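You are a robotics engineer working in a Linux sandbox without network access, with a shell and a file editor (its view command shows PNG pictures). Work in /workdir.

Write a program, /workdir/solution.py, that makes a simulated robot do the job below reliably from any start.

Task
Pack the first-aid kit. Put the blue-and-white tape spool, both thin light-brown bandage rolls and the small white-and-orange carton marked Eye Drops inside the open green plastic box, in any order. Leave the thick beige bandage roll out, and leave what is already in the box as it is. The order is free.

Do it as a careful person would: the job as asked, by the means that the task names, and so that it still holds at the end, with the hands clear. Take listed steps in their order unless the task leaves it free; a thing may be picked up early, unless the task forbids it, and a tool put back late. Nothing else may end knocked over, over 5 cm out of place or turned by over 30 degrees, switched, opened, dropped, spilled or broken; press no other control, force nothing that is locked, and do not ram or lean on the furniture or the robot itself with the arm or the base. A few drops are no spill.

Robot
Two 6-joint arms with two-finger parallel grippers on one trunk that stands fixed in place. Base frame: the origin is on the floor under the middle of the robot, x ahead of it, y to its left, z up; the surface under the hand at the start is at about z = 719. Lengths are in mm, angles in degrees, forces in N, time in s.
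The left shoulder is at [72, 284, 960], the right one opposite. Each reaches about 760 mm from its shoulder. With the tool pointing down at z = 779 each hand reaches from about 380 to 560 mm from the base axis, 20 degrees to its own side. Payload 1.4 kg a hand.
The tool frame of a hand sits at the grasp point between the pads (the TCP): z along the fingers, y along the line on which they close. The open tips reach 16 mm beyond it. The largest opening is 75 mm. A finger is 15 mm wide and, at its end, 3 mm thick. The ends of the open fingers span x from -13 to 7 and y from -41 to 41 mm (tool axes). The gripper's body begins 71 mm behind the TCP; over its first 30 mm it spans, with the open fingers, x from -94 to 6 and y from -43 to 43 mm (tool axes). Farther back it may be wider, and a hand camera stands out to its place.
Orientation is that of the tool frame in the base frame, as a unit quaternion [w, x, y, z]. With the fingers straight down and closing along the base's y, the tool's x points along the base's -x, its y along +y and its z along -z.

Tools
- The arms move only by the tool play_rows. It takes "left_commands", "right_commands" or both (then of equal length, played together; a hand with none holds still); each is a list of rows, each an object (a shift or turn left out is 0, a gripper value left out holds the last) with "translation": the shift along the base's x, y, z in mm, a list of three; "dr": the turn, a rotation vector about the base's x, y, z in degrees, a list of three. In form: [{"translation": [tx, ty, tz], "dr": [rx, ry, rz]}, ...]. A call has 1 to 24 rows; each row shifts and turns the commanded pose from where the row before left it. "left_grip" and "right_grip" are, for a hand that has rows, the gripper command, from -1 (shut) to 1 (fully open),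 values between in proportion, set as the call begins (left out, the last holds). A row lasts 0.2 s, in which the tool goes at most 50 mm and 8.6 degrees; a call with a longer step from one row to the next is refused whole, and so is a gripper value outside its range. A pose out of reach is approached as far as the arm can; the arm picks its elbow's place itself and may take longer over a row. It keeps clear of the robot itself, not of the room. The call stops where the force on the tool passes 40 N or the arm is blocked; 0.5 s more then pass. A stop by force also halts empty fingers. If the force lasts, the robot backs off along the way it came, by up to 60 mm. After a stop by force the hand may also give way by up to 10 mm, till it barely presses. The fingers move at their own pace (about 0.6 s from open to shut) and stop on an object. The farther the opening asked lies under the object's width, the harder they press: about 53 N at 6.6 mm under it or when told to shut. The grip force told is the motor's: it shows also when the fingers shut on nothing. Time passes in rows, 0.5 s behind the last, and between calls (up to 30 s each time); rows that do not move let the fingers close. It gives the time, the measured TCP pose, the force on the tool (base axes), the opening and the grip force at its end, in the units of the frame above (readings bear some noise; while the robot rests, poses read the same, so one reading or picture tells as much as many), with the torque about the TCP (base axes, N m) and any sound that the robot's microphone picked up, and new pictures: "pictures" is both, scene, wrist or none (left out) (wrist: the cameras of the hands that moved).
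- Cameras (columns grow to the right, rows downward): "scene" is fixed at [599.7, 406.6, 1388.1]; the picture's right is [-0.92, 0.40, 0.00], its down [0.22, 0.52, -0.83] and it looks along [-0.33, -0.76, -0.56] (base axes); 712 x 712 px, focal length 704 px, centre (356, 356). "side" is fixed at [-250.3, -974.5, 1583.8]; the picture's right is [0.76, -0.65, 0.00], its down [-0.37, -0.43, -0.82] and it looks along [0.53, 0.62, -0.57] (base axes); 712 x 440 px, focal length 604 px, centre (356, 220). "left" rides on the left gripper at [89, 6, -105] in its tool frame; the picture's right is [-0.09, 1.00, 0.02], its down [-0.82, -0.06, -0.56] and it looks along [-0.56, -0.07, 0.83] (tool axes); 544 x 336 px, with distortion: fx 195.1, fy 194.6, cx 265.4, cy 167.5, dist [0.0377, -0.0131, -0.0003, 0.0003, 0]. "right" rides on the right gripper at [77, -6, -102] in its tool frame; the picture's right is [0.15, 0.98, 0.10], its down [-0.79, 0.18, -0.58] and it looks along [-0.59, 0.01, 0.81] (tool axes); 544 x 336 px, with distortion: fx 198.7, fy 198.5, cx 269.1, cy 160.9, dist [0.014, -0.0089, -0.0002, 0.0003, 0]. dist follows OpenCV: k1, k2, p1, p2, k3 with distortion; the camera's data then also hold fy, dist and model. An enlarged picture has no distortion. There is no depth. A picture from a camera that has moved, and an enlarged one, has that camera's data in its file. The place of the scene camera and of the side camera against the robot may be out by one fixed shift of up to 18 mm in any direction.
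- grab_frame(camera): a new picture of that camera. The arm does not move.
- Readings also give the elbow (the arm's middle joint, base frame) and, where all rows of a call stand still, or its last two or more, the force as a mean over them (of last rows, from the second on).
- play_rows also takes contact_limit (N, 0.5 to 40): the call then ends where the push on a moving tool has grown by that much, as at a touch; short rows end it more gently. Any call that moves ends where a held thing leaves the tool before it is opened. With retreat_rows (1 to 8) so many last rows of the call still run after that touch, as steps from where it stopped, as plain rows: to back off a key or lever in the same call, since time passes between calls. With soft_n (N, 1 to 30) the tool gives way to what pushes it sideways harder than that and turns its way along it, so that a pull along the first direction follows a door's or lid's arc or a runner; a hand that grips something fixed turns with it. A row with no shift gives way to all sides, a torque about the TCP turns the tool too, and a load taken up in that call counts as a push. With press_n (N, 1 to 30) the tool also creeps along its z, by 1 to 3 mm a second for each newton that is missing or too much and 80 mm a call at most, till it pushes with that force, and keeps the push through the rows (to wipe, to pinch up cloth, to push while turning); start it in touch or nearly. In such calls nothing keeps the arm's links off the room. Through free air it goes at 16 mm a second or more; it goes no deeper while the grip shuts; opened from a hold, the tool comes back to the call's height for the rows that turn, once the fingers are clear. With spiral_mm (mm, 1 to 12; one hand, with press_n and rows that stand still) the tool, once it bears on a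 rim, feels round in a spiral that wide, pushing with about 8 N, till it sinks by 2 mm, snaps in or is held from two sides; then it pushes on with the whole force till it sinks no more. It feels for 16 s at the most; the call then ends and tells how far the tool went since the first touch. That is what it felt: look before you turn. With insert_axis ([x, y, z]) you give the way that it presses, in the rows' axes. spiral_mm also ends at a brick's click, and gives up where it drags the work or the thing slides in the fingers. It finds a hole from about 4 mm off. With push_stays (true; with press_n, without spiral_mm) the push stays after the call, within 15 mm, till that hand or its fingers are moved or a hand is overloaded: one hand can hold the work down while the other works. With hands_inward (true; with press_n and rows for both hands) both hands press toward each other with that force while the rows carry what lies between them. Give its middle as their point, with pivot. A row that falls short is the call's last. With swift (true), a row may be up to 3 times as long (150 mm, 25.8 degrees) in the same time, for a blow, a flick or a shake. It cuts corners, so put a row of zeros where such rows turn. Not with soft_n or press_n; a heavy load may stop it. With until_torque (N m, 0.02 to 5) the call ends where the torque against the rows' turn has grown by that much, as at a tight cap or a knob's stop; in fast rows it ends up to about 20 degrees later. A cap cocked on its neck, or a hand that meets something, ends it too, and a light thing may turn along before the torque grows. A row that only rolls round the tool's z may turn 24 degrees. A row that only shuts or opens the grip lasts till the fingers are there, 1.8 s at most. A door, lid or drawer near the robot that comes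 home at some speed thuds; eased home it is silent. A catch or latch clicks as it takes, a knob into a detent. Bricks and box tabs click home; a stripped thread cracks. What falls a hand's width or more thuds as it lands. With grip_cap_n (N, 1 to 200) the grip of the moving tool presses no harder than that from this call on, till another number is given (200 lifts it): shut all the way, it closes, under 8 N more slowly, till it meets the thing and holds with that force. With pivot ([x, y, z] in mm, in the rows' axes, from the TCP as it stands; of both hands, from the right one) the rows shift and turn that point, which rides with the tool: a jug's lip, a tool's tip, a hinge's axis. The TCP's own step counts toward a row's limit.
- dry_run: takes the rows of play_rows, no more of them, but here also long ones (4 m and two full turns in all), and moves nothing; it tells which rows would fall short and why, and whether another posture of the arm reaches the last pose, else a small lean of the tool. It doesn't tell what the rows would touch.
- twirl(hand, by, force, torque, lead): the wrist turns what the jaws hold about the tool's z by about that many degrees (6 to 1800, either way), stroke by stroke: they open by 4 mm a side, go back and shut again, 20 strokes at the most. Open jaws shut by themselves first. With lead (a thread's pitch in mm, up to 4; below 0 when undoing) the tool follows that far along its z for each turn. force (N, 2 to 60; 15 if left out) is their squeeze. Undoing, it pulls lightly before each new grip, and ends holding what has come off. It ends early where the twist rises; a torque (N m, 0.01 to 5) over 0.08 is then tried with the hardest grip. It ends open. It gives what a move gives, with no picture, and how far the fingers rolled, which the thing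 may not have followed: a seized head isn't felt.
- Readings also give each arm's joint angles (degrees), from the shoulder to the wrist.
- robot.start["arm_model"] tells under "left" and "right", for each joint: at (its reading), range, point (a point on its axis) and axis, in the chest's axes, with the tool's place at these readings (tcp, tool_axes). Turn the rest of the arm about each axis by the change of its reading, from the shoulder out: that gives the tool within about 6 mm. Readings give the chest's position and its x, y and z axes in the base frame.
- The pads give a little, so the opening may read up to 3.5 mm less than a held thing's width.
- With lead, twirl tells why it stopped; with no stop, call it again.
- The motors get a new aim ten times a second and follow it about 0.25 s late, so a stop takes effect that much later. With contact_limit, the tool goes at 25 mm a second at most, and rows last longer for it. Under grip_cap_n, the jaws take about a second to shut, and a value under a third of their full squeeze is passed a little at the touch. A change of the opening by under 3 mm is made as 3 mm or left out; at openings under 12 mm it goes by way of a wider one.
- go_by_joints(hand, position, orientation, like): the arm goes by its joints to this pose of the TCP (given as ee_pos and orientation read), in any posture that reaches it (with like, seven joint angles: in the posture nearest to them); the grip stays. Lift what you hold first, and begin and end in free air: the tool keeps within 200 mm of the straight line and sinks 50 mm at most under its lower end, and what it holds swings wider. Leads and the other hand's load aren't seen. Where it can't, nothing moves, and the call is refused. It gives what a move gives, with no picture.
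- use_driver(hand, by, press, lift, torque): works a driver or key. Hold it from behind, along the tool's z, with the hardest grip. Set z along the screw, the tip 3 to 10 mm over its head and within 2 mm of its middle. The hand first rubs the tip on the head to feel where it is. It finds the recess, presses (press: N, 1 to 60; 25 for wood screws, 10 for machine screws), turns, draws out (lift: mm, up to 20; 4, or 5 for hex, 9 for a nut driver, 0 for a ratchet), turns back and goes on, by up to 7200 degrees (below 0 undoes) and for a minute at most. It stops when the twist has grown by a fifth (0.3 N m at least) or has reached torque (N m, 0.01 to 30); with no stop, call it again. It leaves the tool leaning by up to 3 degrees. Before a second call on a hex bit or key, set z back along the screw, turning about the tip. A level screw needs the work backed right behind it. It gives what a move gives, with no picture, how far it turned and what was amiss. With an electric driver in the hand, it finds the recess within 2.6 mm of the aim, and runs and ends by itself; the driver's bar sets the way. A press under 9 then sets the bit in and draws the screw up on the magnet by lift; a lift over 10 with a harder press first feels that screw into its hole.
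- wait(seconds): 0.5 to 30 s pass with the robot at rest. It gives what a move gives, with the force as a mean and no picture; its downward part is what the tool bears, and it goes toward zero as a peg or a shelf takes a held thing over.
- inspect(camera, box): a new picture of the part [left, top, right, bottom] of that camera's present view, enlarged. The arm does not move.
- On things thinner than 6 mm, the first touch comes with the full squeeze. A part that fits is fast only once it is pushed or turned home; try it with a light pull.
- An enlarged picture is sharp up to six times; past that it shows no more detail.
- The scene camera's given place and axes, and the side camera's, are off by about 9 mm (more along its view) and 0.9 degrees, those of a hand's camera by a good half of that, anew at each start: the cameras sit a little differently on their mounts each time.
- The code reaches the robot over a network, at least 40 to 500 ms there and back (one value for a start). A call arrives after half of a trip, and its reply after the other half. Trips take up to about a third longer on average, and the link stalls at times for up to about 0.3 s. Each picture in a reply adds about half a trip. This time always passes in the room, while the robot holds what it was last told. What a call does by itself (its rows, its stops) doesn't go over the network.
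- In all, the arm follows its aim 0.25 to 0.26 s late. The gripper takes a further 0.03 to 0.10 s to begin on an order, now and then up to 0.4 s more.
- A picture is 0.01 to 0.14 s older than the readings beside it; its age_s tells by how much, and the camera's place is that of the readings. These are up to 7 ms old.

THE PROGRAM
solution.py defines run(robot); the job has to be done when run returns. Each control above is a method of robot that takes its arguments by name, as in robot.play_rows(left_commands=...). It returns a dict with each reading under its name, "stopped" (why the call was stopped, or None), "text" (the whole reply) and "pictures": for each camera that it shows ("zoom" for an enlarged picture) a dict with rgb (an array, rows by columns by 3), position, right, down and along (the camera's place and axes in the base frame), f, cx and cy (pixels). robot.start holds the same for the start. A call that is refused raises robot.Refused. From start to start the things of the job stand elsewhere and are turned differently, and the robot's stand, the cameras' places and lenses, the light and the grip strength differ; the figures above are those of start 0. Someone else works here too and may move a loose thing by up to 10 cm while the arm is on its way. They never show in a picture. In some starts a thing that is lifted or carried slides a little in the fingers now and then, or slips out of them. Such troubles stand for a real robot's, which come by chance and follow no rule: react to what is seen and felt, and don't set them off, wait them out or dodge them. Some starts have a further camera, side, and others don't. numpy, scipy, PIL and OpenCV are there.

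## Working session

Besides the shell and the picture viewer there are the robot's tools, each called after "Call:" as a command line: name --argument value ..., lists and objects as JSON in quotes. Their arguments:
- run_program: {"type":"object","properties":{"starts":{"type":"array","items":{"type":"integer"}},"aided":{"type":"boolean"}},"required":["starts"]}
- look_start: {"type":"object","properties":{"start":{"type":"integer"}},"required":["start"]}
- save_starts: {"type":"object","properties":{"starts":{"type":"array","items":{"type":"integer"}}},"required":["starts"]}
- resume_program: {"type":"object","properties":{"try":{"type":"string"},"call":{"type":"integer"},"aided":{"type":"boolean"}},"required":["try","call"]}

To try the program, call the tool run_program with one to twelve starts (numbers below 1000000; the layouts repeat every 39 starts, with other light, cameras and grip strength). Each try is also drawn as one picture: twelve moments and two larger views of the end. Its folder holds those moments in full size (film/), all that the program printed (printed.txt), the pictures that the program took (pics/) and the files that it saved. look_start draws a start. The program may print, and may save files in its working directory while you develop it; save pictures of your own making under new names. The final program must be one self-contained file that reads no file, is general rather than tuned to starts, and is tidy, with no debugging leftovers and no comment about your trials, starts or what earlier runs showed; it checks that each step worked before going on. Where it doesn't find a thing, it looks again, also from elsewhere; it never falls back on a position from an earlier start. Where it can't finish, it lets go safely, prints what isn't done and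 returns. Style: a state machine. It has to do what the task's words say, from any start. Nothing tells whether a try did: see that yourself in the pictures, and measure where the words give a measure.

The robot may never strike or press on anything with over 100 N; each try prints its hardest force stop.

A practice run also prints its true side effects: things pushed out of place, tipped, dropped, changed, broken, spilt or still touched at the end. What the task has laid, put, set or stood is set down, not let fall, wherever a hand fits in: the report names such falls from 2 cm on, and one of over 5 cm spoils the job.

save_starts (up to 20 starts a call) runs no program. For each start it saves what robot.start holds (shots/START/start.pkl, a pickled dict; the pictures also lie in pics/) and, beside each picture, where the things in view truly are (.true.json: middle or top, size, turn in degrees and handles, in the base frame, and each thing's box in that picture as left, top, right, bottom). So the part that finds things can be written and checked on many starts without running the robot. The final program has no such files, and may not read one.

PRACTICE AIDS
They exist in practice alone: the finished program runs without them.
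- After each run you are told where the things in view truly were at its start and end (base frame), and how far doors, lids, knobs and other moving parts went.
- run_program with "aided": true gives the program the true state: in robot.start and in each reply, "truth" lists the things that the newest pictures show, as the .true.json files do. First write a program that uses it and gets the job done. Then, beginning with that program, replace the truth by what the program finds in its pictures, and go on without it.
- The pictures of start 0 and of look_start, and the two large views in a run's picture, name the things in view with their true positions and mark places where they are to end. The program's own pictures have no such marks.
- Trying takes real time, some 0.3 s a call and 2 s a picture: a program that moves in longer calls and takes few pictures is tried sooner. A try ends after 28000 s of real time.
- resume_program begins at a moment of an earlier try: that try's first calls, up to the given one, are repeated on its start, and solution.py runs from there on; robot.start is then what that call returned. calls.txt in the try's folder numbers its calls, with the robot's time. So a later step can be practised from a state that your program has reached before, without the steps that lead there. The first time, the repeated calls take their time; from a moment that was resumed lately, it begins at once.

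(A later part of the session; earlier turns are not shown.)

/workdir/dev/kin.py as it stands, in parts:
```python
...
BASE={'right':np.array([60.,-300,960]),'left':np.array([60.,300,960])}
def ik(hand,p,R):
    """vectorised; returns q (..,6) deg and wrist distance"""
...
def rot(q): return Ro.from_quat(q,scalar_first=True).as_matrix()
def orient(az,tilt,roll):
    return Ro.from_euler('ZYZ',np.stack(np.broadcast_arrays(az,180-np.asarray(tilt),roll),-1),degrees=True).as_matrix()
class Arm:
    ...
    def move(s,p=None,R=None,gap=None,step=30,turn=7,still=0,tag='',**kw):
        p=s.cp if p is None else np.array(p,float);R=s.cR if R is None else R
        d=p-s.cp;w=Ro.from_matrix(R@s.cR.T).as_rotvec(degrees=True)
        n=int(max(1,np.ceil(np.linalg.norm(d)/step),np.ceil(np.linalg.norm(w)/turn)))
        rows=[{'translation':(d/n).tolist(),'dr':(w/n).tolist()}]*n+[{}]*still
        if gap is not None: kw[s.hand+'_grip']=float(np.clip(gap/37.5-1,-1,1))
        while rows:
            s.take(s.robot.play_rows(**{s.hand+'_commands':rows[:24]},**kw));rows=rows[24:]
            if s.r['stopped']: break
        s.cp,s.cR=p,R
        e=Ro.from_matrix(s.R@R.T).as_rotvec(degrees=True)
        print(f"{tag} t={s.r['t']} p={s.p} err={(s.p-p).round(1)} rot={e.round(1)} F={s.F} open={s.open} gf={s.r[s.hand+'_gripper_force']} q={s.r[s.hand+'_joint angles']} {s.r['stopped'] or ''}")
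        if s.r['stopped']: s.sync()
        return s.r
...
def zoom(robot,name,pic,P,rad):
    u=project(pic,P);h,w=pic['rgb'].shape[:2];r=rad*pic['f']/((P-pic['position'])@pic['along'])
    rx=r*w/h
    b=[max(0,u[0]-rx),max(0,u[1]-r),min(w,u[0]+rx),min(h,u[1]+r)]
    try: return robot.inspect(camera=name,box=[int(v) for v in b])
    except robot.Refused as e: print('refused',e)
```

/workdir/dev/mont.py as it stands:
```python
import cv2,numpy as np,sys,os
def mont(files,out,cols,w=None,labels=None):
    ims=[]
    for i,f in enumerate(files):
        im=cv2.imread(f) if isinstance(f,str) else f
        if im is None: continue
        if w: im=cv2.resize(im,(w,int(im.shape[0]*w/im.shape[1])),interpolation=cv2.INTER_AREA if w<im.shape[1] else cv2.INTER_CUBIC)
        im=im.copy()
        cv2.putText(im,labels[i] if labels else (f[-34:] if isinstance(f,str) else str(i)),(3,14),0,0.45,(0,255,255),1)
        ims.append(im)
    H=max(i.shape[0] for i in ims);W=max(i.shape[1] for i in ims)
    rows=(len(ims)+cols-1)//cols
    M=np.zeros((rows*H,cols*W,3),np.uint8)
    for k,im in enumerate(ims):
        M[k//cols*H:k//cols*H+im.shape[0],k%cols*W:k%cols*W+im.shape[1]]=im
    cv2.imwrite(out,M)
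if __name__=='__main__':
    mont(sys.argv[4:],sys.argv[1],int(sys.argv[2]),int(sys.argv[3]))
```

View /workdir/view/a.png

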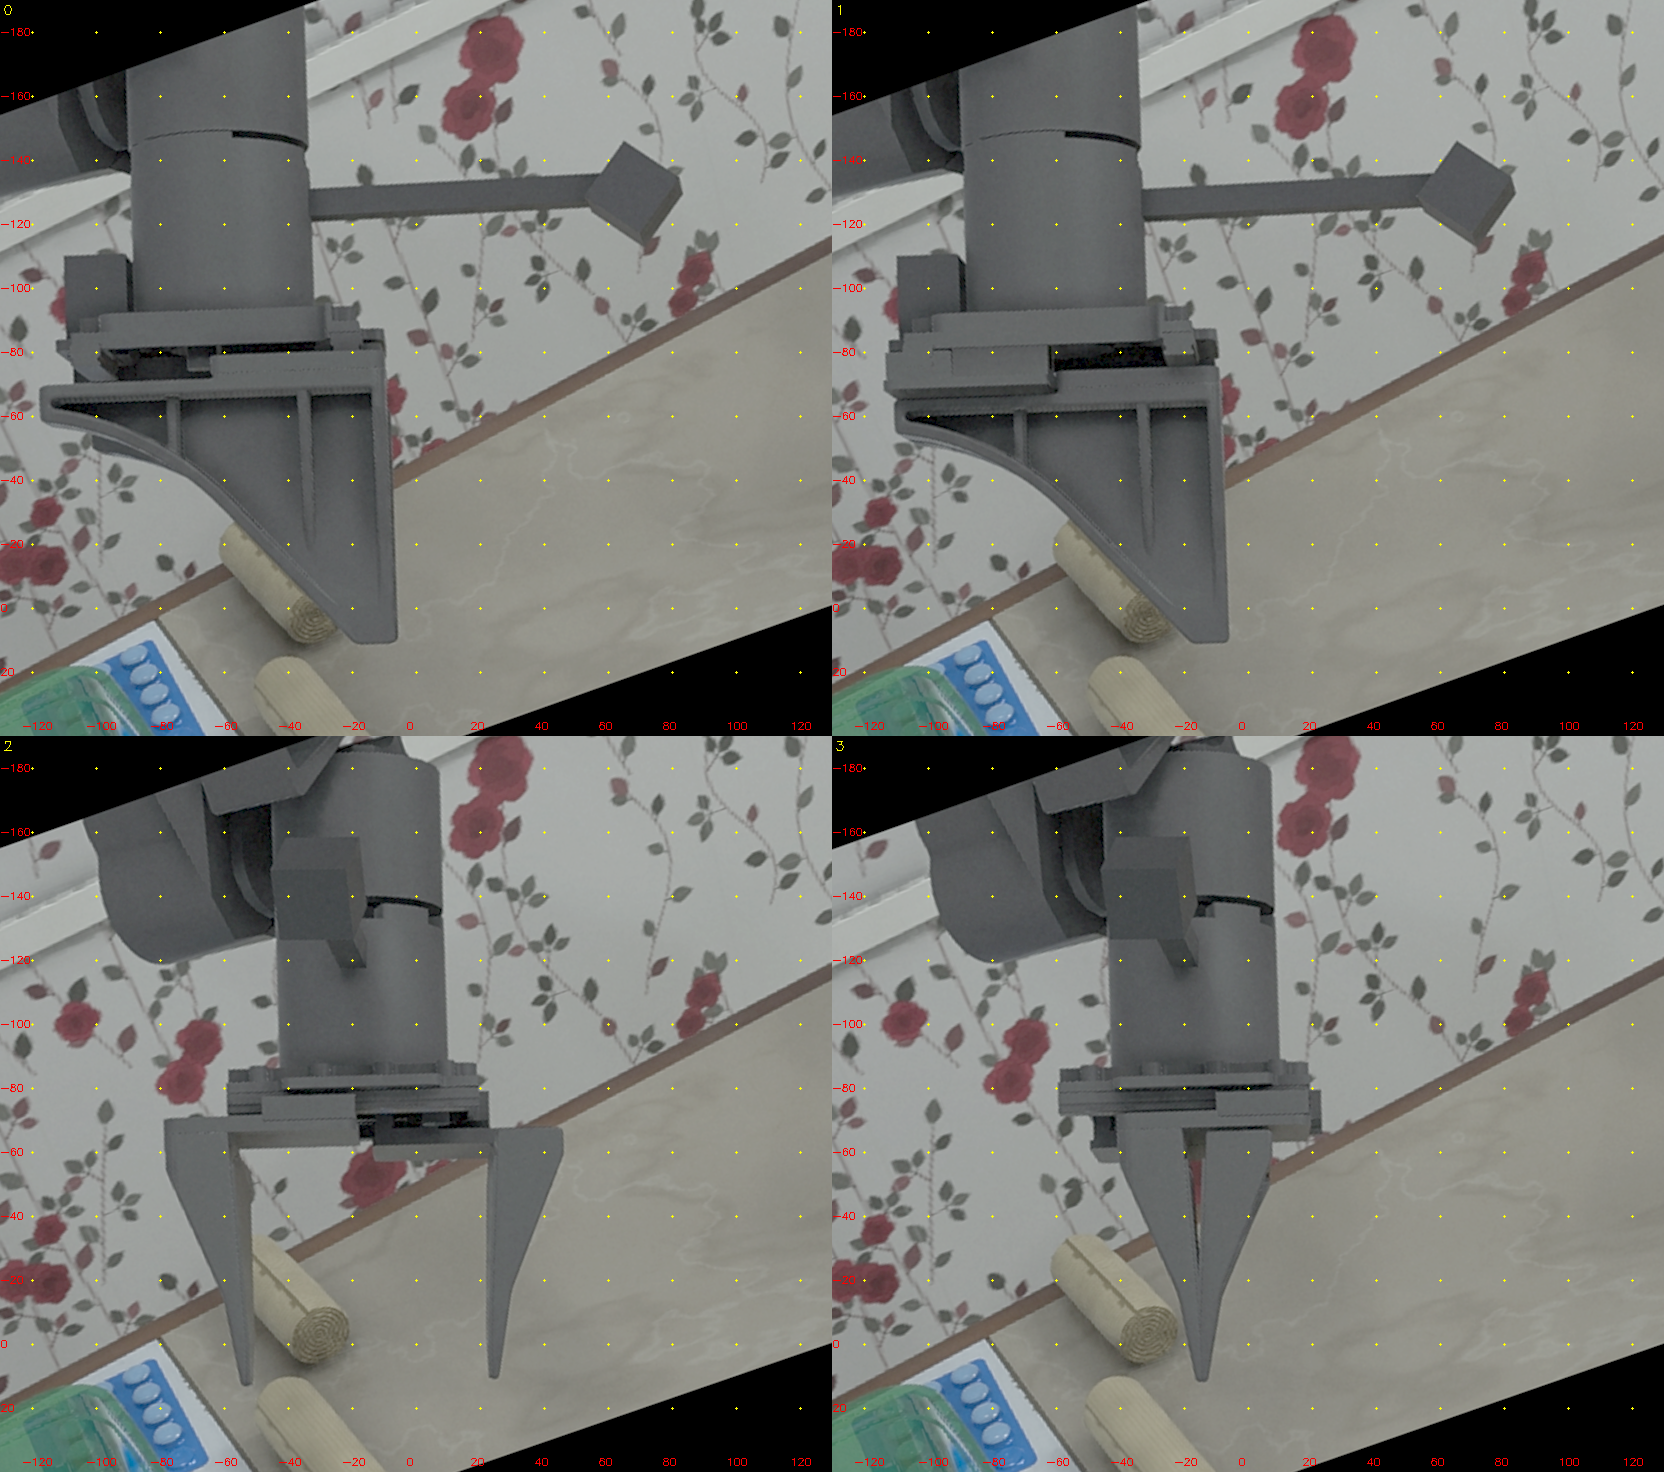

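```bash
cd /workdir; cat > dev/tr.py <<'E'
import json,glob,pickle,numpy as np
def truth(s):
    th={}
    for f in glob.glob(f'/workdir/shots/{s}/pics/*.true.json'):
        for t in json.load(open(f))['things']: th[(t['name'],tuple(t['centre']))]=t
    return list(th.values())
def named(T,n): return [t for t in T if t['name']==n]
def start(s): return pickle.load(open(f'/workdir/shots/{s}/start.pkl','rb'))
E
cat > dev/t2.py <<'E'
import sys;sys.path.insert(0,'dev')
from kin import *
from tr import *
def seg(a,b,n,r): return [np.r_[np.array(a)+(np.array(b)-a)*t,r] for t in np.linspace(0,1,n)]
def hull(cam,al,gap):
    P=[]
    for s in(-1,1):
        g=gap/2
        P+=seg([7,s*(g+7),-12],[7,s*(g+24),-55],4,0)+seg([-33,s*(g+7),-12],[-60,s*(g+18),-38],3,0)+seg([-97,s*(g+24),-53],[7,s*(g+24),-63],4,0)+seg([-94,s*43,-80],[6,s*43,-80],4,0)
    P+=seg([6,-43,-65],[6,43,-65],6,0)+seg([6,-43,-82],[6,43,-82],6,0)+seg([-44,0,-100],[-44,0,-180],3,29)
    c=cam-14*al
    P+=seg([-16,0,c[2]],c,9,7)+[np.r_[c,17]]
    return np.array(P)
def boxd(P,b):
    a=np.radians(b['yaw']);d=P-np.array(b['centre']);h=P[...,2]-b['foot_top_z'][0]
    u=np.abs(d[...,0]*np.cos(a)+d[...,1]*np.sin(a))-47;v=np.abs(-d[...,0]*np.sin(a)+d[...,1]*np.cos(a))-93
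    s=np.hypot(np.maximum(u,0),np.maximum(v,0))+np.minimum(np.maximum(u,v),0)-25+10*np.clip(1-h/74,0,1)
    t=h-74
    return np.hypot(np.maximum(s,0),np.maximum(t,0))+np.minimum(np.maximum(s,t),0)
az,ti,ro=[g.ravel() for g in np.meshgrid(np.arange(-90,60,3.),np.arange(0,66,2.),np.arange(-70,71,4.))]
R=orient(az,ti,ro)
for s in range(20):
    st=start(s);T=truth(s);b=named(T,'first-aid box')[0];sp=np.array(named(T,'tape spool')[0]['centre']);z0=b['foot_top_z'][0]
    R0=rot(st['right_orientation']);pic=st['pictures']['right']
    H=hull(R0.T@(pic['position']-st['right_ee_pos']),R0.T@pic['along'],56)
    p=sp+[0,0,7]-R@np.array([0,0,8.])
    q,d=ik('right',p,R)
    o=f"{s} r={np.hypot(*(sp-BASE['right'])[:2]):.0f}"
    for lim in(1,10,18,25):
        ok=np.where((d<513)&(abs(q[:,3])<86)&(abs(q[:,5])<115)&(abs(R[:,2,1])<np.sin(np.radians(lim+.7))))[0]
        if not len(ok): o+=' | none';continue
        P=p[ok,None]+np.einsum('nij,kj->nki',R[ok],H[:,:3])
        c=(np.minimum(boxd(P,b),P[...,2]-z0-3)-H[:,3]).min(1);k=c.argmax();i=ok[k]
        o+=f" | {lim}: c={c[k]:4.0f} az{az[i]:4.0f} ti{ti[i]:3.0f} ro{ro[i]:4.0f}"
    print(o)
E
python3 dev/t2.py
```

```text
0 r=566 | 1: c=  31 az -57 ti 26 ro  -2 | 10: c=  31 az -57 ti 26 ro  -2 | 18: c=  31 az -57 ti 26 ro  -2 | 25: c=  31 az -57 ti 26 ro  -2
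1 r=627 | 1: c=  22 az -51 ti 44 ro   2 | 10: c=  22 az -51 ti 44 ro   2 | 18: c=  22 az -51 ti 44 ro   2 | 25: c=  22 az -51 ti 44 ro   2
2 r=482 | 1: c=  37 az  12 ti  0 ro -70 | 10: c=  37 az  12 ti  0 ro -70 | 18: c=  37 az  12 ti  0 ro -70 | 25: c=  37 az  12 ti  0 ro -70
3 r=598 | 1: c=  30 az -27 ti 28 ro   2 | 10: c=  30 az -27 ti 28 ro   2 | 18: c=  30 az -27 ti 28 ro   2 | 25: c=  30 az -27 ti 28 ro   2
4 r=650 | 1: c=   7 az -36 ti 50 ro   2 | 10: c=   7 az -36 ti 48 ro   6 | 18: c=   7 az -36 ti 48 ro   6 | 25: c=   8 az -27 ti 50 ro -34
5 r=610 | 1: c=  26 az -45 ti 40 ro   2 | 10: c=  26 az -45 ti 40 ro   2 | 18: c=  26 az -45 ti 40 ro   2 | 25: c=  26 az -45 ti 40 ro   2
6 r=632 | 1: c=  20 az -45 ti 44 ro   2 | 10: c=  20 az -45 ti 44 ro   2 | 18: c=  20 az -45 ti 44 ro   2 | 25: c=  20 az -45 ti 44 ro   2
7 r=605 | 1: c=  27 az -48 ti 40 ro   2 | 10: c=  27 az -48 ti 40 ro   2 | 18: c=  27 az -48 ti 40 ro   2 | 25: c=  27 az -48 ti 40 ro   2
8 r=653 | 1: c=  18 az -27 ti 46 ro   2 | 10: c=  20 az -30 ti 46 ro   6 | 18: c=  20 az -30 ti 46 ro   6 | 25: c=  20 az -30 ti 46 ro   6
9 r=650 | 1: c=  15 az -30 ti 46 ro   2 | 10: c=  18 az -33 ti 46 ro   6 | 18: c=  18 az -33 ti 46 ro   6 | 25: c=  18 az -33 ti 46 ro   6
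10 r=672 | 1: c=  19 az -15 ti 46 ro   2 | 10: c=  21 az -18 ti 46 ro  10 | 18: c=  21 az -18 ti 46 ro  10 | 25: c=  21 az -18 ti 46 ro  10
11 r=615 | 1: c=  27 az -45 ti 40 ro   2 | 10: c=  27 az -45 ti 40 ro   2 | 18: c=  27 az -45 ti 40 ro   2 | 25: c=  27 az -45 ti 40 ro   2
12 r=654 | 1: c=  20 az -24 ti 46 ro  -2 | 10: c=  22 az -24 ti 44 ro  10 | 18: c=  22 az -24 ti 44 ro  10 | 25: c=  22 az -24 ti 44 ro  10
13 r=648 | 1: c=   2 az -39 ti 50 ro   2 | 10: c=   5 az -42 ti 50 ro   6 | 18: c=   5 az -42 ti 50 ro   6 | 25: c=   7 az -27 ti 46 ro -34
14 r=650 | 1: c=  17 az -36 ti 44 ro   2 | 10: c=  19 az -39 ti 44 ro  10 | 18: c=  19 az -39 ti 44 ro  10 | 25: c=  19 az -39 ti 44 ro  10
15 r=704 | 1: c=  -4 az   6 ti 54 ro  -2 | 10: c=  -4 az   0 ti 54 ro  10 | 18: c=  -1 az  -6 ti 54 ro  22 | 25: c=   8 az  -3 ti 52 ro  30
16 r=634 | 1: c=  19 az -39 ti 46 ro   2 | 10: c=  20 az -42 ti 46 ro   6 | 18: c=  20 az -42 ti 46 ro   6 | 25: c=  20 az -42 ti 46 ro   6
17 r=672 | 1: c=  18 az -21 ti 48 ro  -2 | 10: c=  18 az -21 ti 46 ro  14 | 18: c=  18 az -21 ti 46 ro  14 | 25: c=  18 az -21 ti 46 ro  14
18 r=645 | 1: c=  25 az -33 ti 42 ro   2 | 10: c=  25 az -33 ti 42 ro   6 | 18: c=  25 az -33 ti 42 ro   6 | 25: c=  25 az -33 ti 42 ro   6
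19 r=592 | 1: c=  14 az -66 ti 46 ro  -2 | 10: c=  18 az -66 ti 46 ro -10 | 18: c=  25 az  -6 ti 20 ro -54 | 25: c=  25 az  -6 ti 20 ro -54
```

```bash
cd /workdir; cat dev/kin.py > solution.py; sed -n '/^def seg/,/^az,ti/p' dev/t2.py | head -n -1 >> solution.py; cat >> solution.py <<'E'
def named(T,n): return [t for t in T if t['name']==n]
def run(robot):
    log=[]
    st=robot.start;T=st['truth']
    A=Arm(robot,'right'); S=st['pictures']['scene']
    b=named(T,'first-aid box')[0];z0=b['foot_top_z'][0];bc=np.array(b['centre'])
    pic=st['pictures']['right'];cam=A.R.T@(pic['position']-A.p);al=A.R.T@pic['along']
    def rec(tag,r,name):
        if r: log.append(dict(tag=tag,pic=r['pictures'][name],truth=r['truth'],p=A.p,R=A.R,open=A.open,q=A.r['right_joint angles']))
    rec('start',st,'right')
    rec('sbox',zoom(robot,'scene',S,bc,170),'zoom')
    items=named(T,'bandage roll')+named(T,'eye drop carton')+named(T,'tape spool')
    for t in items: rec('s '+t['name'],zoom(robot,'scene',S,np.array(t['centre']),80),'zoom')
    az,ti,ro=[g.ravel() for g in np.meshgrid(np.arange(-180,180,5.),np.arange(0,66,2.),np.arange(-180,180,5.))]
    R=orient(az,ti,ro)
    def feas(p,lim=505):
        q,d=ik('right',p,R);return (d<lim)&(abs(q[:,3])<86)&(abs(q[:,5])<105),q
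    for k,dy in enumerate((-35,35)):
        for back in range(0,200,15):
            u=(bc-BASE['right'])*[1,1,0];u/=np.linalg.norm(u)
            c=bc-u*back+np.cross([0,0,1],u)*dy;c[2]=z0+260
            p=c-R@cam;ok,q=feas(p)
            v=bc-c;v/=np.linalg.norm(v)
            e=np.degrees(np.arccos(np.clip(R@np.array([-.26,0,.966])@v,-1,1)))
            ok&=(e<6)&(q[:,5]>=0)
            if ok.any(): break
        i=np.where(ok,e+.1*abs(q[:,5]),1e9).argmin()
        r=A.move(p[i],R[i],still=2,pictures='wrist',tag=f'top back {back}');rec('top',r,'right')
        rec('ztop',zoom(robot,'right',r['pictures']['right'],bc,135),'zoom')
    for t in items:
        c=np.array(t['centre'])
        p=c+[0,0,7]-R@np.array([0,0,8.])
        if t['name']=='tape spool':
            ok,q=feas(p,513);ok=np.where(ok&(abs(R[:,2,1])<.18))[0]
            H=hull(cam,al,56);P=p[ok,None]+np.einsum('nij,kj->nki',R[ok],H[:,:3])
            i=ok[(np.minimum(boxd(P,b),P[...,2]-z0-3)-H[:,3]).min(1).argmax()]
        else:
            if 'corners' in t:
                C=np.array(t['corners']); a=C[1]-C[0]; a2=C[2]-C[1]
                if np.linalg.norm(a)<np.linalg.norm(a2): a=a2
                yaw=np.arctan2(a[1],a[0])
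            else: yaw=np.radians(t['yaw'])
            ok,q=feas(p+[0,0,80]);y=np.array([-np.sin(yaw),np.cos(yaw),0])
            i=np.where(ok,3*np.degrees(np.arccos(np.clip(abs(R[:,:,1]@y),0,1)))+ti+.05*abs(q[:,5]),1e9).argmin()
        A.move(p[i]+[0,0,110],R[i],gap=65,tag='over '+t['name'])
        for h in(75,35):
            r=A.move(p[i]+[0,0,h],R[i],still=2,pictures='wrist',tag=str(h));rec(f'h{h} '+t['name'],r,'right')
            rec(f'z{h} '+t['name'],zoom(robot,'right',r['pictures']['right'],(c+A.p)/2,75),'zoom')
        A.move(p[i]+[0,0,110],R[i])
    pickle.dump(log,open('log.pkl','wb'))
E
sed -i 's/^        print(f"{tag} t=/        print(file=open("moves.txt","a"),end=f"\\n{tag} t=/' solution.py dev/kin.py
```

```text
(no output)
```

Call:
run_program --starts '[0,2,4,5,8,11]' --aided true

```text
start 0: the program ran to its end; ended at 50 s after 33 calls; force stops 0; side effects: none; picture: runs/004_start0/film.png
truly, at the start (base frame, mm): tape spool middle [626.0, -309.0, 732.0], turned -93.0 degrees; first-aid box middle [542.0, -437.0, 756.0], turned -137.0 degrees; bandage roll middle [492.0, -195.0, 732.0]; bandage roll middle [434.0, -286.0, 731.0]; eye drop carton middle [343.0, -101.0, 734.0], turned 91.0 degrees; tablet strip middle [382.0, -457.0, 733.0], turned -164.0 degrees; plaster pack middle [380.0, -447.0, 725.0], turned -165.0 degrees; antiseptic bottle middle [486.0, -377.0, 735.0], turned -47.0 degrees; ointment tube middle [428.0, -510.0, 725.0], turned -41.0 degrees; tube cap middle [402.0, -540.0, 730.0], turned -41.0 degrees; medicine spoon middle [483.0, -450.0, 726.0], turned -135.0 degrees; bottle cap middle [518.0, -347.0, 735.0], turned -47.0 degrees; vitamin strip middle [517.0, -430.0, 725.0], turned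 -136.0 degrees; short tablet strip middle [542.0, -352.0, 738.0], turned 43.0 degrees; crepe bandage middle [471.0, -541.0, 741.0]; cut tablet strip middle [530.0, -380.0, 725.0], turned -137.0 degrees
truly, at the end (base frame, mm): tape spool middle [626.0, -309.0, 732.0], turned -93.0 degrees; first-aid box middle [542.0, -437.0, 756.0], turned -137.0 degrees; bandage roll middle [492.0, -195.0, 732.0]; bandage roll middle [434.0, -286.0, 731.0]; eye drop carton middle [343.0, -101.0, 734.0], turned 91.0 degrees; cotton bud pouch middle [676.0, -395.0, 727.0]; cotton wool wad middle [577.0, -352.0, 728.0]; antiseptic bottle middle [587.0, -436.0, 737.0], turned -136.0 degrees; short tablet strip middle [542.0, -352.0, 738.0], turned 43.0 degrees; bottle cap middle [628.0, -478.0, 737.0], turned -136.0 degrees; cut tablet strip middle [530.0, -380.0, 725.0], turned -137.0 degrees; bottle cap middle [518.0, -347.0, 735.0], turned -47.0 degrees; foil tablet strip middle [724.0, -463.0, 722.0], turned 41.0 degrees; tablet strip middle [549.0, -274.0, 722.0], turned -43.0 degrees; vitamin strip middle [517.0, -430.0, 725.0], turned -136.0 degrees; antacid strip middle [568.0, -495.0, 724.0], turned -126.0 degrees

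start 2: the program ran to its end; ended at 38 s after 34 calls; force stops 0; side effects: none; picture: runs/004_start2/film.png
truly, at the start (base frame, mm): tape spool middle [340.0, 92.0, 741.0], turned 174.0 degrees; first-aid box middle [478.0, 13.0, 765.0], turned -38.0 degrees; bandage roll middle [247.0, -74.0, 740.0]; bandage roll middle [346.0, -117.0, 739.0]; eye drop carton middle [236.0, -338.0, 743.0], turned 17.0 degrees; tablet strip middle [316.0, -5.0, 730.0], turned 56.0 degrees; cotton wool wad middle [389.0, 35.0, 736.0]; short tablet strip middle [395.0, 0.0, 747.0], turned 142.0 degrees; bottle cap middle [393.0, -25.0, 743.0], turned 52.0 degrees; cotton bud pouch middle [416.0, 139.0, 735.0]; cut tablet strip middle [424.0, -8.0, 733.0], turned -38.0 degrees; antiseptic bottle middle [427.0, -51.0, 743.0], turned 52.0 degrees; antiseptic bottle middle [470.0, 58.0, 746.0], turned -37.0 degrees; plaster pack middle [513.0, -148.0, 733.0], turned -63.0 degrees; tablet strip middle [523.0, -143.0, 741.0], turned -62.0 degrees; vitamin strip middle [475.0, -13.0, 734.0], turned -37.0 degrees
truly, at the end (base frame, mm): tape spool middle [340.0, 92.0, 741.0], turned 174.0 degrees; first-aid box middle [477.0, 12.0, 765.0], turned -38.0 degrees; bandage roll middle [247.0, -74.0, 740.0]; bandage roll middle [346.0, -117.0, 739.0]; eye drop carton middle [236.0, -338.0, 743.0], turned 17.0 degrees; bottle cap middle [393.0, -26.0, 743.0], turned 52.0 degrees; antiseptic bottle middle [426.0, -52.0, 743.0], turned 52.0 degrees; short tablet strip middle [394.0, -1.0, 747.0], turned 142.0 degrees; cut tablet strip middle [424.0, -9.0, 733.0], turned -38.0 degrees; cotton wool wad middle [389.0, 35.0, 736.0]; vitamin strip middle [475.0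, -14.0, 734.0], turned -37.0 degrees; tablet strip middle [316.0, -5.0, 730.0], turned 56.0 degrees; antiseptic bottle middle [470.0, 57.0, 746.0], turned -37.0 degrees; medicine spoon middle [500.0, -44.0, 734.0], turned -37.0 degrees; empty foil wrapper middle [504.0, -5.0, 737.0], its own corners [[479.0, -26.0, 737.0], [508.0, -37.0, 737.0], [529.0, 17.0, 736.0], [500.0, 28.0, 736.0]], 100% lying open; tablet strip middle [523.0, -143.0, 741.0], turned -62.0 degrees
truly, parts that move: left bench drawer slides from 0 (shut) to 330 (open) mm: 0 at the start, 0 to 0 on the way, 0 at the end

start 4: the program ran to its end; ended at 48 s after 33 calls; force stops 0; side effects: none; picture: runs/004_start4/film.png
truly, at the start (base frame, mm): tape spool middle [706.0, -231.0, 729.0], turned 30.0 degrees; first-aid box middle [643.0, -351.0, 753.0], turned -130.0 degrees; bandage roll middle [563.0, -118.0, 729.0]; bandage roll middle [517.0, -216.0, 728.0]; eye drop carton middle [463.0, -67.0, 731.0], turned -25.0 degrees; tablet strip middle [495.0, -389.0, 730.0], turned -129.0 degrees; plaster pack middle [487.0, -382.0, 722.0], turned -130.0 degrees; tube cap middle [517.0, -471.0, 727.0], turned -34.0 degrees; ointment tube middle [539.0, -438.0, 722.0], turned -34.0 degrees; antiseptic bottle middle [580.0, -299.0, 732.0], turned -39.0 degrees; medicine spoon middle [586.0, -372.0, 723.0], turned -128.0 degrees; crepe bandage middle [585.0, -464.0, 738.0]; bottle cap middle [607.0, -265.0, 732.0], turned -39.0 degrees; vitamin strip middle [617.0, -347.0, 722.0], turned -129.0 degrees; empty foil wrapper middle [625.0, -377.0, 726.0], its own corners [[605.0, -352.0, 725.0], [593.0, -380.0, 726.0], [646.0, -403.0, 725.0], [658.0, -374.0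, 725.0]], 100% lying open; cut tablet strip middle [624.0, -297.0, 722.0], turned -129.0 degrees
truly, at the end (base frame, mm): tape spool middle [706.0, -231.0, 729.0], turned 30.0 degrees; first-aid box middle [643.0, -351.0, 753.0], turned -130.0 degrees; bandage roll middle [563.0, -118.0, 729.0]; bandage roll middle [517.0, -216.0, 728.0]; eye drop carton middle [463.0, -67.0, 731.0], turned -25.0 degrees; cotton wool wad middle [667.0, -263.0, 725.0]; tablet strip middle [630.0, -189.0, 719.0], turned -36.0 degrees; cotton bud pouch middle [771.0, -293.0, 724.0]; antiseptic bottle middle [688.0, -345.0, 735.0], turned -129.0 degrees; cut tablet strip middle [624.0, -297.0, 722.0], turned -129.0 degrees; antiseptic bottle middle [580.0, -299.0, 732.0], turned -39.0 degrees; vitamin strip middle [617.0, -347.0, 722.0], turned -129.0 degrees; bottle cap middle [734.0, -382.0, 735.0], turned -129.0 degrees; empty foil wrapper middle [625.0, -377.0, 726.0], its own corners [[605.0, -352.0, 725.0], [593.0, -380.0, 726.0], [646.0, -403.0, 725.0], [658.0, -374.0, 725.0]], 100% lying open; antacid strip middle [676.0, -405.0, 722.0], turned -119.0 degrees; foil tablet strip middle [826.0, -354.0, 719.0], turned -132.0 degrees

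start 5: the program ran to its end; ended at 40 s after 33 calls; force stops 0; side effects: none; picture: runs/004_start5/film.png
truly, at the start (base frame, mm): tape spool middle [668.0, -245.0, 738.0], turned -164.0 degrees; first-aid box middle [591.0, -375.0, 762.0], turned -133.0 degrees; bandage roll middle [525.0, -137.0, 737.0]; bandage roll middle [474.0, -231.0, 737.0]; eye drop carton middle [354.0, -253.0, 740.0], turned -36.0 degrees; tablet strip middle [440.0, -402.0, 738.0], turned -144.0 degrees; plaster pack middle [434.0, -393.0, 730.0], turned -144.0 degrees; antiseptic bottle middle [532.0, -318.0, 740.0], turned -43.0 degrees; tube cap middle [458.0, -486.0, 736.0], turned -37.0 degrees; ointment tube middle [482.0, -455.0, 731.0], turned -37.0 degrees; medicine spoon middle [533.0, -392.0, 731.0], turned -132.0 degrees; bottle cap middle [561.0, -287.0, 740.0], turned -43.0 degrees; crepe bandage middle [527.0, -484.0, 747.0]; vitamin strip middle [565.0, -369.0, 731.0], turned -132.0 degrees; cut tablet strip middle [575.0, -319.0, 730.0], turned -133.0 degrees; short tablet strip middle [586.0, -290.0, 744.0], turned 46.0 degrees
truly, at the end (base frame, mm): tape spool middle [668.0, -245.0, 738.0], turned -164.0 degrees; first-aid box middle [591.0, -375.0, 762.0], turned -133.0 degrees; bandage roll middle [525.0, -137.0, 737.0]; bandage roll middle [474.0, -231.0, 737.0]; eye drop carton middle [354.0, -253.0, 740.0], turned -36.0 degrees; cotton wool wad middle [621.0, -288.0, 733.0]; short tablet strip middle [586.0, -290.0, 744.0], turned 46.0 degrees; tablet strip middle [588.0, -212.0, 727.0], turned -39.0 degrees; bottle cap middle [561.0, -287.0, 740.0], turned -43.0 degrees; cotton bud pouch middle [722.0, -324.0, 732.0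]; antiseptic bottle middle [636.0, -371.0, 743.0], turned -132.0 degrees; cut tablet strip middle [575.0, -319.0, 730.0], turned -133.0 degrees; antiseptic bottle middle [532.0, -318.0, 740.0], turned -43.0 degrees; vitamin strip middle [565.0, -369.0, 731.0], turned -132.0 degrees; bottle cap middle [680.0, -410.0, 743.0], turned -132.0 degrees; empty foil wrapper middle [572.0, -399.0, 734.0], its own corners [[553.0, -372.0, 734.0], [539.0, -400.0, 734.0], [591.0, -426.0, 733.0], [605.0, -398.0, 733.0]], 100% lying open

start 8: the program ran to its end; ended at 38 s after 34 calls; force stops 0; side effects: none; picture: runs/004_start8/film.png
truly, at the start (base frame, mm): tape spool middle [708.0, -222.0, 736.0], turned -175.0 degrees; first-aid box middle [649.0, -366.0, 760.0], turned -128.0 degrees; bandage roll middle [562.0, -135.0, 736.0]; bandage roll middle [520.0, -234.0, 735.0]; eye drop carton middle [372.0, -273.0, 738.0], turned -23.0 degrees; tablet strip middle [493.0, -403.0, 737.0], turned -140.0 degrees; plaster pack middle [487.0, -395.0, 729.0], turned -140.0 degrees; tube cap middle [527.0, -489.0, 734.0], turned -32.0 degrees; ointment tube middle [548.0, -456.0, 729.0], turned -32.0 degrees; antiseptic bottle middle [585.0, -315.0, 739.0], turned -38.0 degrees; medicine spoon middle [593.0, -388.0, 730.0], turned -127.0 degrees; crepe bandage middle [594.0, -480.0, 745.0]; bottle cap middle [611.0, -281.0, 739.0], turned -38.0 degrees; vitamin strip middle [623.0, -363.0, 729.0], turned -127.0 degrees; cut tablet strip middle [628.0, -312.0, 729.0], turned -128.0 degrees; empty foil wrapper middle [632.0, -392.0, 733.0], its own corners [[611.0, -367.0, 732.0], [599.0, -396.0, 733.0], [653.0, -417.0, 732.0], [665.0, -388.0,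 732.0]], 100% lying open
truly, at the end (base frame, mm): tape spool middle [708.0, -222.0, 736.0], turned -175.0 degrees; first-aid box middle [649.0, -366.0, 760.0], turned -128.0 degrees; bandage roll middle [562.0, -135.0, 736.0]; bandage roll middle [520.0, -234.0, 735.0]; eye drop carton middle [397.0, -220.0, 738.0], turned -18.0 degrees; cotton wool wad middle [671.0, -277.0, 732.0]; short tablet strip middle [636.0, -282.0, 742.0], turned 51.0 degrees; tablet strip middle [631.0, -204.0, 726.0], turned -34.0 degrees; bottle cap middle [611.0, -281.0, 739.0], turned -38.0 degrees; cut tablet strip middle [628.0, -312.0, 729.0], turned -128.0 degrees; antiseptic bottle middle [694.0, -358.0, 742.0], turned -127.0 degrees; cotton bud pouch middle [775.0, -304.0, 731.0]; antiseptic bottle middle [585.0, -315.0, 739.0], turned -38.0 degrees; vitamin strip middle [623.0, -363.0, 729.0], turned -127.0 degrees; empty foil wrapper middle [632.0, -392.0, 733.0], its own corners [[611.0, -367.0, 732.0], [599.0, -396.0, 733.0], [653.0, -417.0, 732.0], [665.0, -388.0, 732.0]], 100% lying open; bottle cap middle [741.0, -394.0, 741.0], turned -127.0 degrees

start 11: the program ran to its end; ended at 45 s after 34 calls; force stops 0; side effects: none; picture: runs/004_start11/film.png
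truly, at the start (base frame, mm): tape spool middle [675.0, -277.0, 729.0], turned -8.0 degrees; first-aid box middle [596.0, -405.0, 753.0], turned -132.0 degrees; bandage roll middle [527.0, -168.0, 729.0]; bandage roll middle [477.0, -263.0, 728.0]; eye drop carton middle [304.0, -101.0, 731.0], turned 94.0 degrees; tablet strip middle [444.0, -437.0, 730.0], turned -127.0 degrees; plaster pack middle [436.0, -430.0, 722.0], turned -127.0 degrees; tube cap middle [465.0, -518.0, 727.0], turned -37.0 degrees; ointment tube middle [488.0, -487.0, 722.0], turned -37.0 degrees; antiseptic bottle middle [536.0, -349.0, 732.0], turned -42.0 degrees; crepe bandage middle [533.0, -515.0, 738.0]; medicine spoon middle [538.0, -423.0, 723.0], turned -131.0 degrees; vitamin strip middle [570.0, -399.0, 722.0], turned -132.0 degrees; empty foil wrapper middle [577.0, -430.0, 726.0], its own corners [[558.0, -403.0, 725.0], [544.0, -431.0, 726.0], [596.0, -456.0, 725.0], [610.0, -428.0, 725.0]], 100% lying open; bottle cap middle [565.0, -317.0, 732.0], turned -42.0 degrees; cut tablet strip middle [579.0, -349.0, 722.0], turned -132.0 degrees
truly, at the end (base frame, mm): tape spool middle [675.0, -277.0, 729.0], turned -8.0 degrees; first-aid box middle [596.0, -405.0, 753.0], turned -132.0 degrees; bandage roll middle [527.0, -168.0, 729.0]; bandage roll middle [477.0, -263.0, 728.0]; eye drop carton middle [304.0, -101.0, 731.0], turned 94.0 degrees; cotton wool wad middle [625.0, -317.0, 725.0]; cotton bud pouch middle [726.0, -353.0, 724.0]; short tablet strip middle [589.0, -320.0, 735.0], turned 47.0 degrees; antiseptic bottle middle [641.0, -400.0, 735.0], turned -131.0 degrees; bottle cap middle [565.0, -317.0, 732.0], turned -42.0 degrees; cut tablet strip middle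 [579.0, -349.0, 722.0], turned -132.0 degrees; tablet strip middle [591.0, -242.0, 719.0], turned -39.0 degrees; bottle cap middle [685.0, -439.0, 734.0], turned -131.0 degrees; vitamin strip middle [570.0, -399.0, 722.0], turned -132.0 degrees; foil tablet strip middle [779.0, -417.0, 719.0], turned -135.0 degrees; antiseptic bottle middle [536.0, -349.0, 732.0], turned -42.0 degrees
```

```bash
cd /workdir; cat > dev/t3.py <<'E'
import sys;sys.path.insert(0,'dev')
from kin import *
from mont import mont
ims=[];lab=[]
for s in (0,2,4,5,8,11):
    for e in pickle.load(open(f'runs/004_start{s}/log.pkl','rb')):
        if e['tag']=='ztop': ims.append(e['pic']['rgb'][...,::-1]);lab.append(f"{s} {e['tag']}")
mont(ims,'view/a.png',3,labels=lab)
ims=[];lab=[]
for s in (0,2,4,5,8,11):
    L=[e for e in pickle.load(open(f'runs/004_start{s}/log.pkl','rb')) if e['tag'][:3]=='h35' or e['tag']=='z35 tape spool']
    for e in L[1:]: ims.append(e['pic']['rgb'][...,::-1]);lab.append(f"{s} {e['tag']}")
mont(ims,'view/b.png',4,480,labels=lab)
E
python3 dev/t3.py; cut -c1-150 runs/004_start4/moves.txt
```

```text
top back 30 t=7.8 p=[ 607.3 -418.1  857.9] err=[-0.6 -1.5  5.6] rot=[-0.7 -0.3  0.1] F=[-1.8  0.6  1.6] open=74.9 gf=0.0 q=[-23.2, 64.0, 0.0, 42.8, 64
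top back 30 t=10.4 p=[ 617.3 -382.5  857.7] err=[ -0.6   0.1 -10.5] rot=[ 0.7  0.7 -0.2] F=[ 3.7 -1.2 -1.6] open=74.9 gf=0.0 q=[-15.2, 63.2, 0.0, 39.3
over bandage roll t=16.7 p=[ 562.9 -119.2  852.1] err=[ 1.3  0.5 -1.6] rot=[ 0.2  0.  -0.4] F=[7.7 2.5 0.9] open=65.1 gf=0.0 q=[19.5, 67.3, 0.0, 28.6,
75 t=18.3 p=[ 561.3 -119.7  813.4] err=[-0.3 -0.  -5.3] rot=[-0.1  0.6 -0.4] F=[5.4 2.2 0.4] open=65.1 gf=0.2 q=[19.6, 66.7, 0.0, 38.6, 61.4, 82.0, -2
35 t=20.6 p=[ 566.7 -117.8  788.6] err=[5.1 1.9 9.9] rot=[ 0.4 -1.  -0.5] F=[ 0.3 -0.2  2.2] open=65.1 gf=0.2 q=[19.6, 66.9, 0.0, 44.0, 54.0, 82.0, -2
 t=22.7 p=[ 562.2 -118.8  852.3] err=[ 0.6  0.9 -1.4] rot=[ 0.2  0.1 -0.4] F=[7.8 2.2 0.4] open=65.1 gf=0.1 q=[19.6, 67.2, 0.0, 28.8, 70.1, 82.0, -29.
over bandage roll t=24.4 p=[ 517.8 -214.6  846.7] err=[ 0.8  1.4 -6.3] rot=[ 0.2  0.5 -0.5] F=[10.3  3.4  0. ] open=65.1 gf=0.2 q=[13.6, 60.9, 0.0, 43
75 t=26.0 p=[ 517.8 -214.3  817. ] err=[ 0.8  1.7 -1. ] rot=[ 0.3 -0.  -0.6] F=[4.6 1.4 0.8] open=65.1 gf=0.1 q=[13.7, 60.7, 0.0, 50.2, 69.0, 89.7, -3
35 t=28.3 p=[ 520.3 -213.7  784.2] err=[3.3 2.3 6.2] rot=[ 0.4 -0.7 -0.5] F=[0.7 1.5 1.1] open=65.1 gf=0.1 q=[13.7, 62.5, 0.0, 54.2, 62.5, 89.7, -35.8
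 t=30.3 p=[ 516.  -215.3  844.1] err=[-1.   0.7 -8.9] rot=[ 0.   1.  -0.5] F=[-2.   0.  -2.9] open=65.1 gf=0.1 q=[13.6, 60.8, 0.0, 44.2, 76.0, 89.7, -
over eye drop carton t=33.4 p=[463.4 -69.8 849.1] err=[ 0.4 -2.8 -6.9] rot=[-0.4  0.9 -0.1] F=[8.9 3.1 0.5] open=65.1 gf=0.0 q=[25.4, 57.8, 0.0, 48.6,
75 t=35.0 p=[465.8 -68.  824. ] err=[ 2.8 -1.   3. ] rot=[ 0.2 -0.2 -0.1] F=[3.5 0.7 1. ] open=65.1 gf=0.1 q=[25.5, 57.8, 0.0, 54.2, 67.8, 89.9, 50.6]
35 t=37.4 p=[465.9 -68.1 786. ] err=[ 2.9 -1.1  5. ] rot=[ 0.3 -0.3 -0.1] F=[-7.  -4.5  1. ] open=65.1 gf=0.0 q=[25.5, 60.1, 0.0, 58.7, 60.8, 89.9, 50
 t=39.5 p=[463.2 -69.8 848. ] err=[ 0.2 -2.8 -8. ] rot=[-0.4  0.9 -0.1] F=[ 5.7  2.4 -1.1] open=65.1 gf=0.0 q=[25.5, 57.6, 0.0, 49.2, 74.1, 89.9, 50.6
over tape spool t=42.4 p=[ 701.  -224.6  854.6] err=[0.  2.9 3.5] rot=[ 0.4 -0.1  0.1] F=[-11.5  -1.7  -0.2] open=65.1 gf=0.0 q=[13.0, 74.7, 0.0, 23.6
75 t=44.0 p=[ 703.8 -224.4  821.7] err=[2.8 3.1 5.6] rot=[ 0.5 -0.7  0. ] F=[2.7 0.8 0.9] open=65.1 gf=0.0 q=[12.9, 74.7, 0.0, 31.5, 34.6, 124.4, 40.7
35 t=46.3 p=[ 705.9 -223.4  788. ] err=[ 4.9  4.1 11.9] rot=[ 0.6 -1.1  0. ] F=[0.3 0.4 2.5] open=65.1 gf=0.0 q=[12.9, 77.2, 0.0, 34.4, 28.8, 124.4, 4
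 t=48.3 p=[ 699.4 -224.3  835.4] err=[ -1.6   3.2 -15.7] rot=[0.  1.1 0. ] F=[-6.6 -1.3 -0.5] open=65.1 gf=0.0 q=[13.0, 76.3, 0.0, 24.3, 42.0, 124.4, 
```

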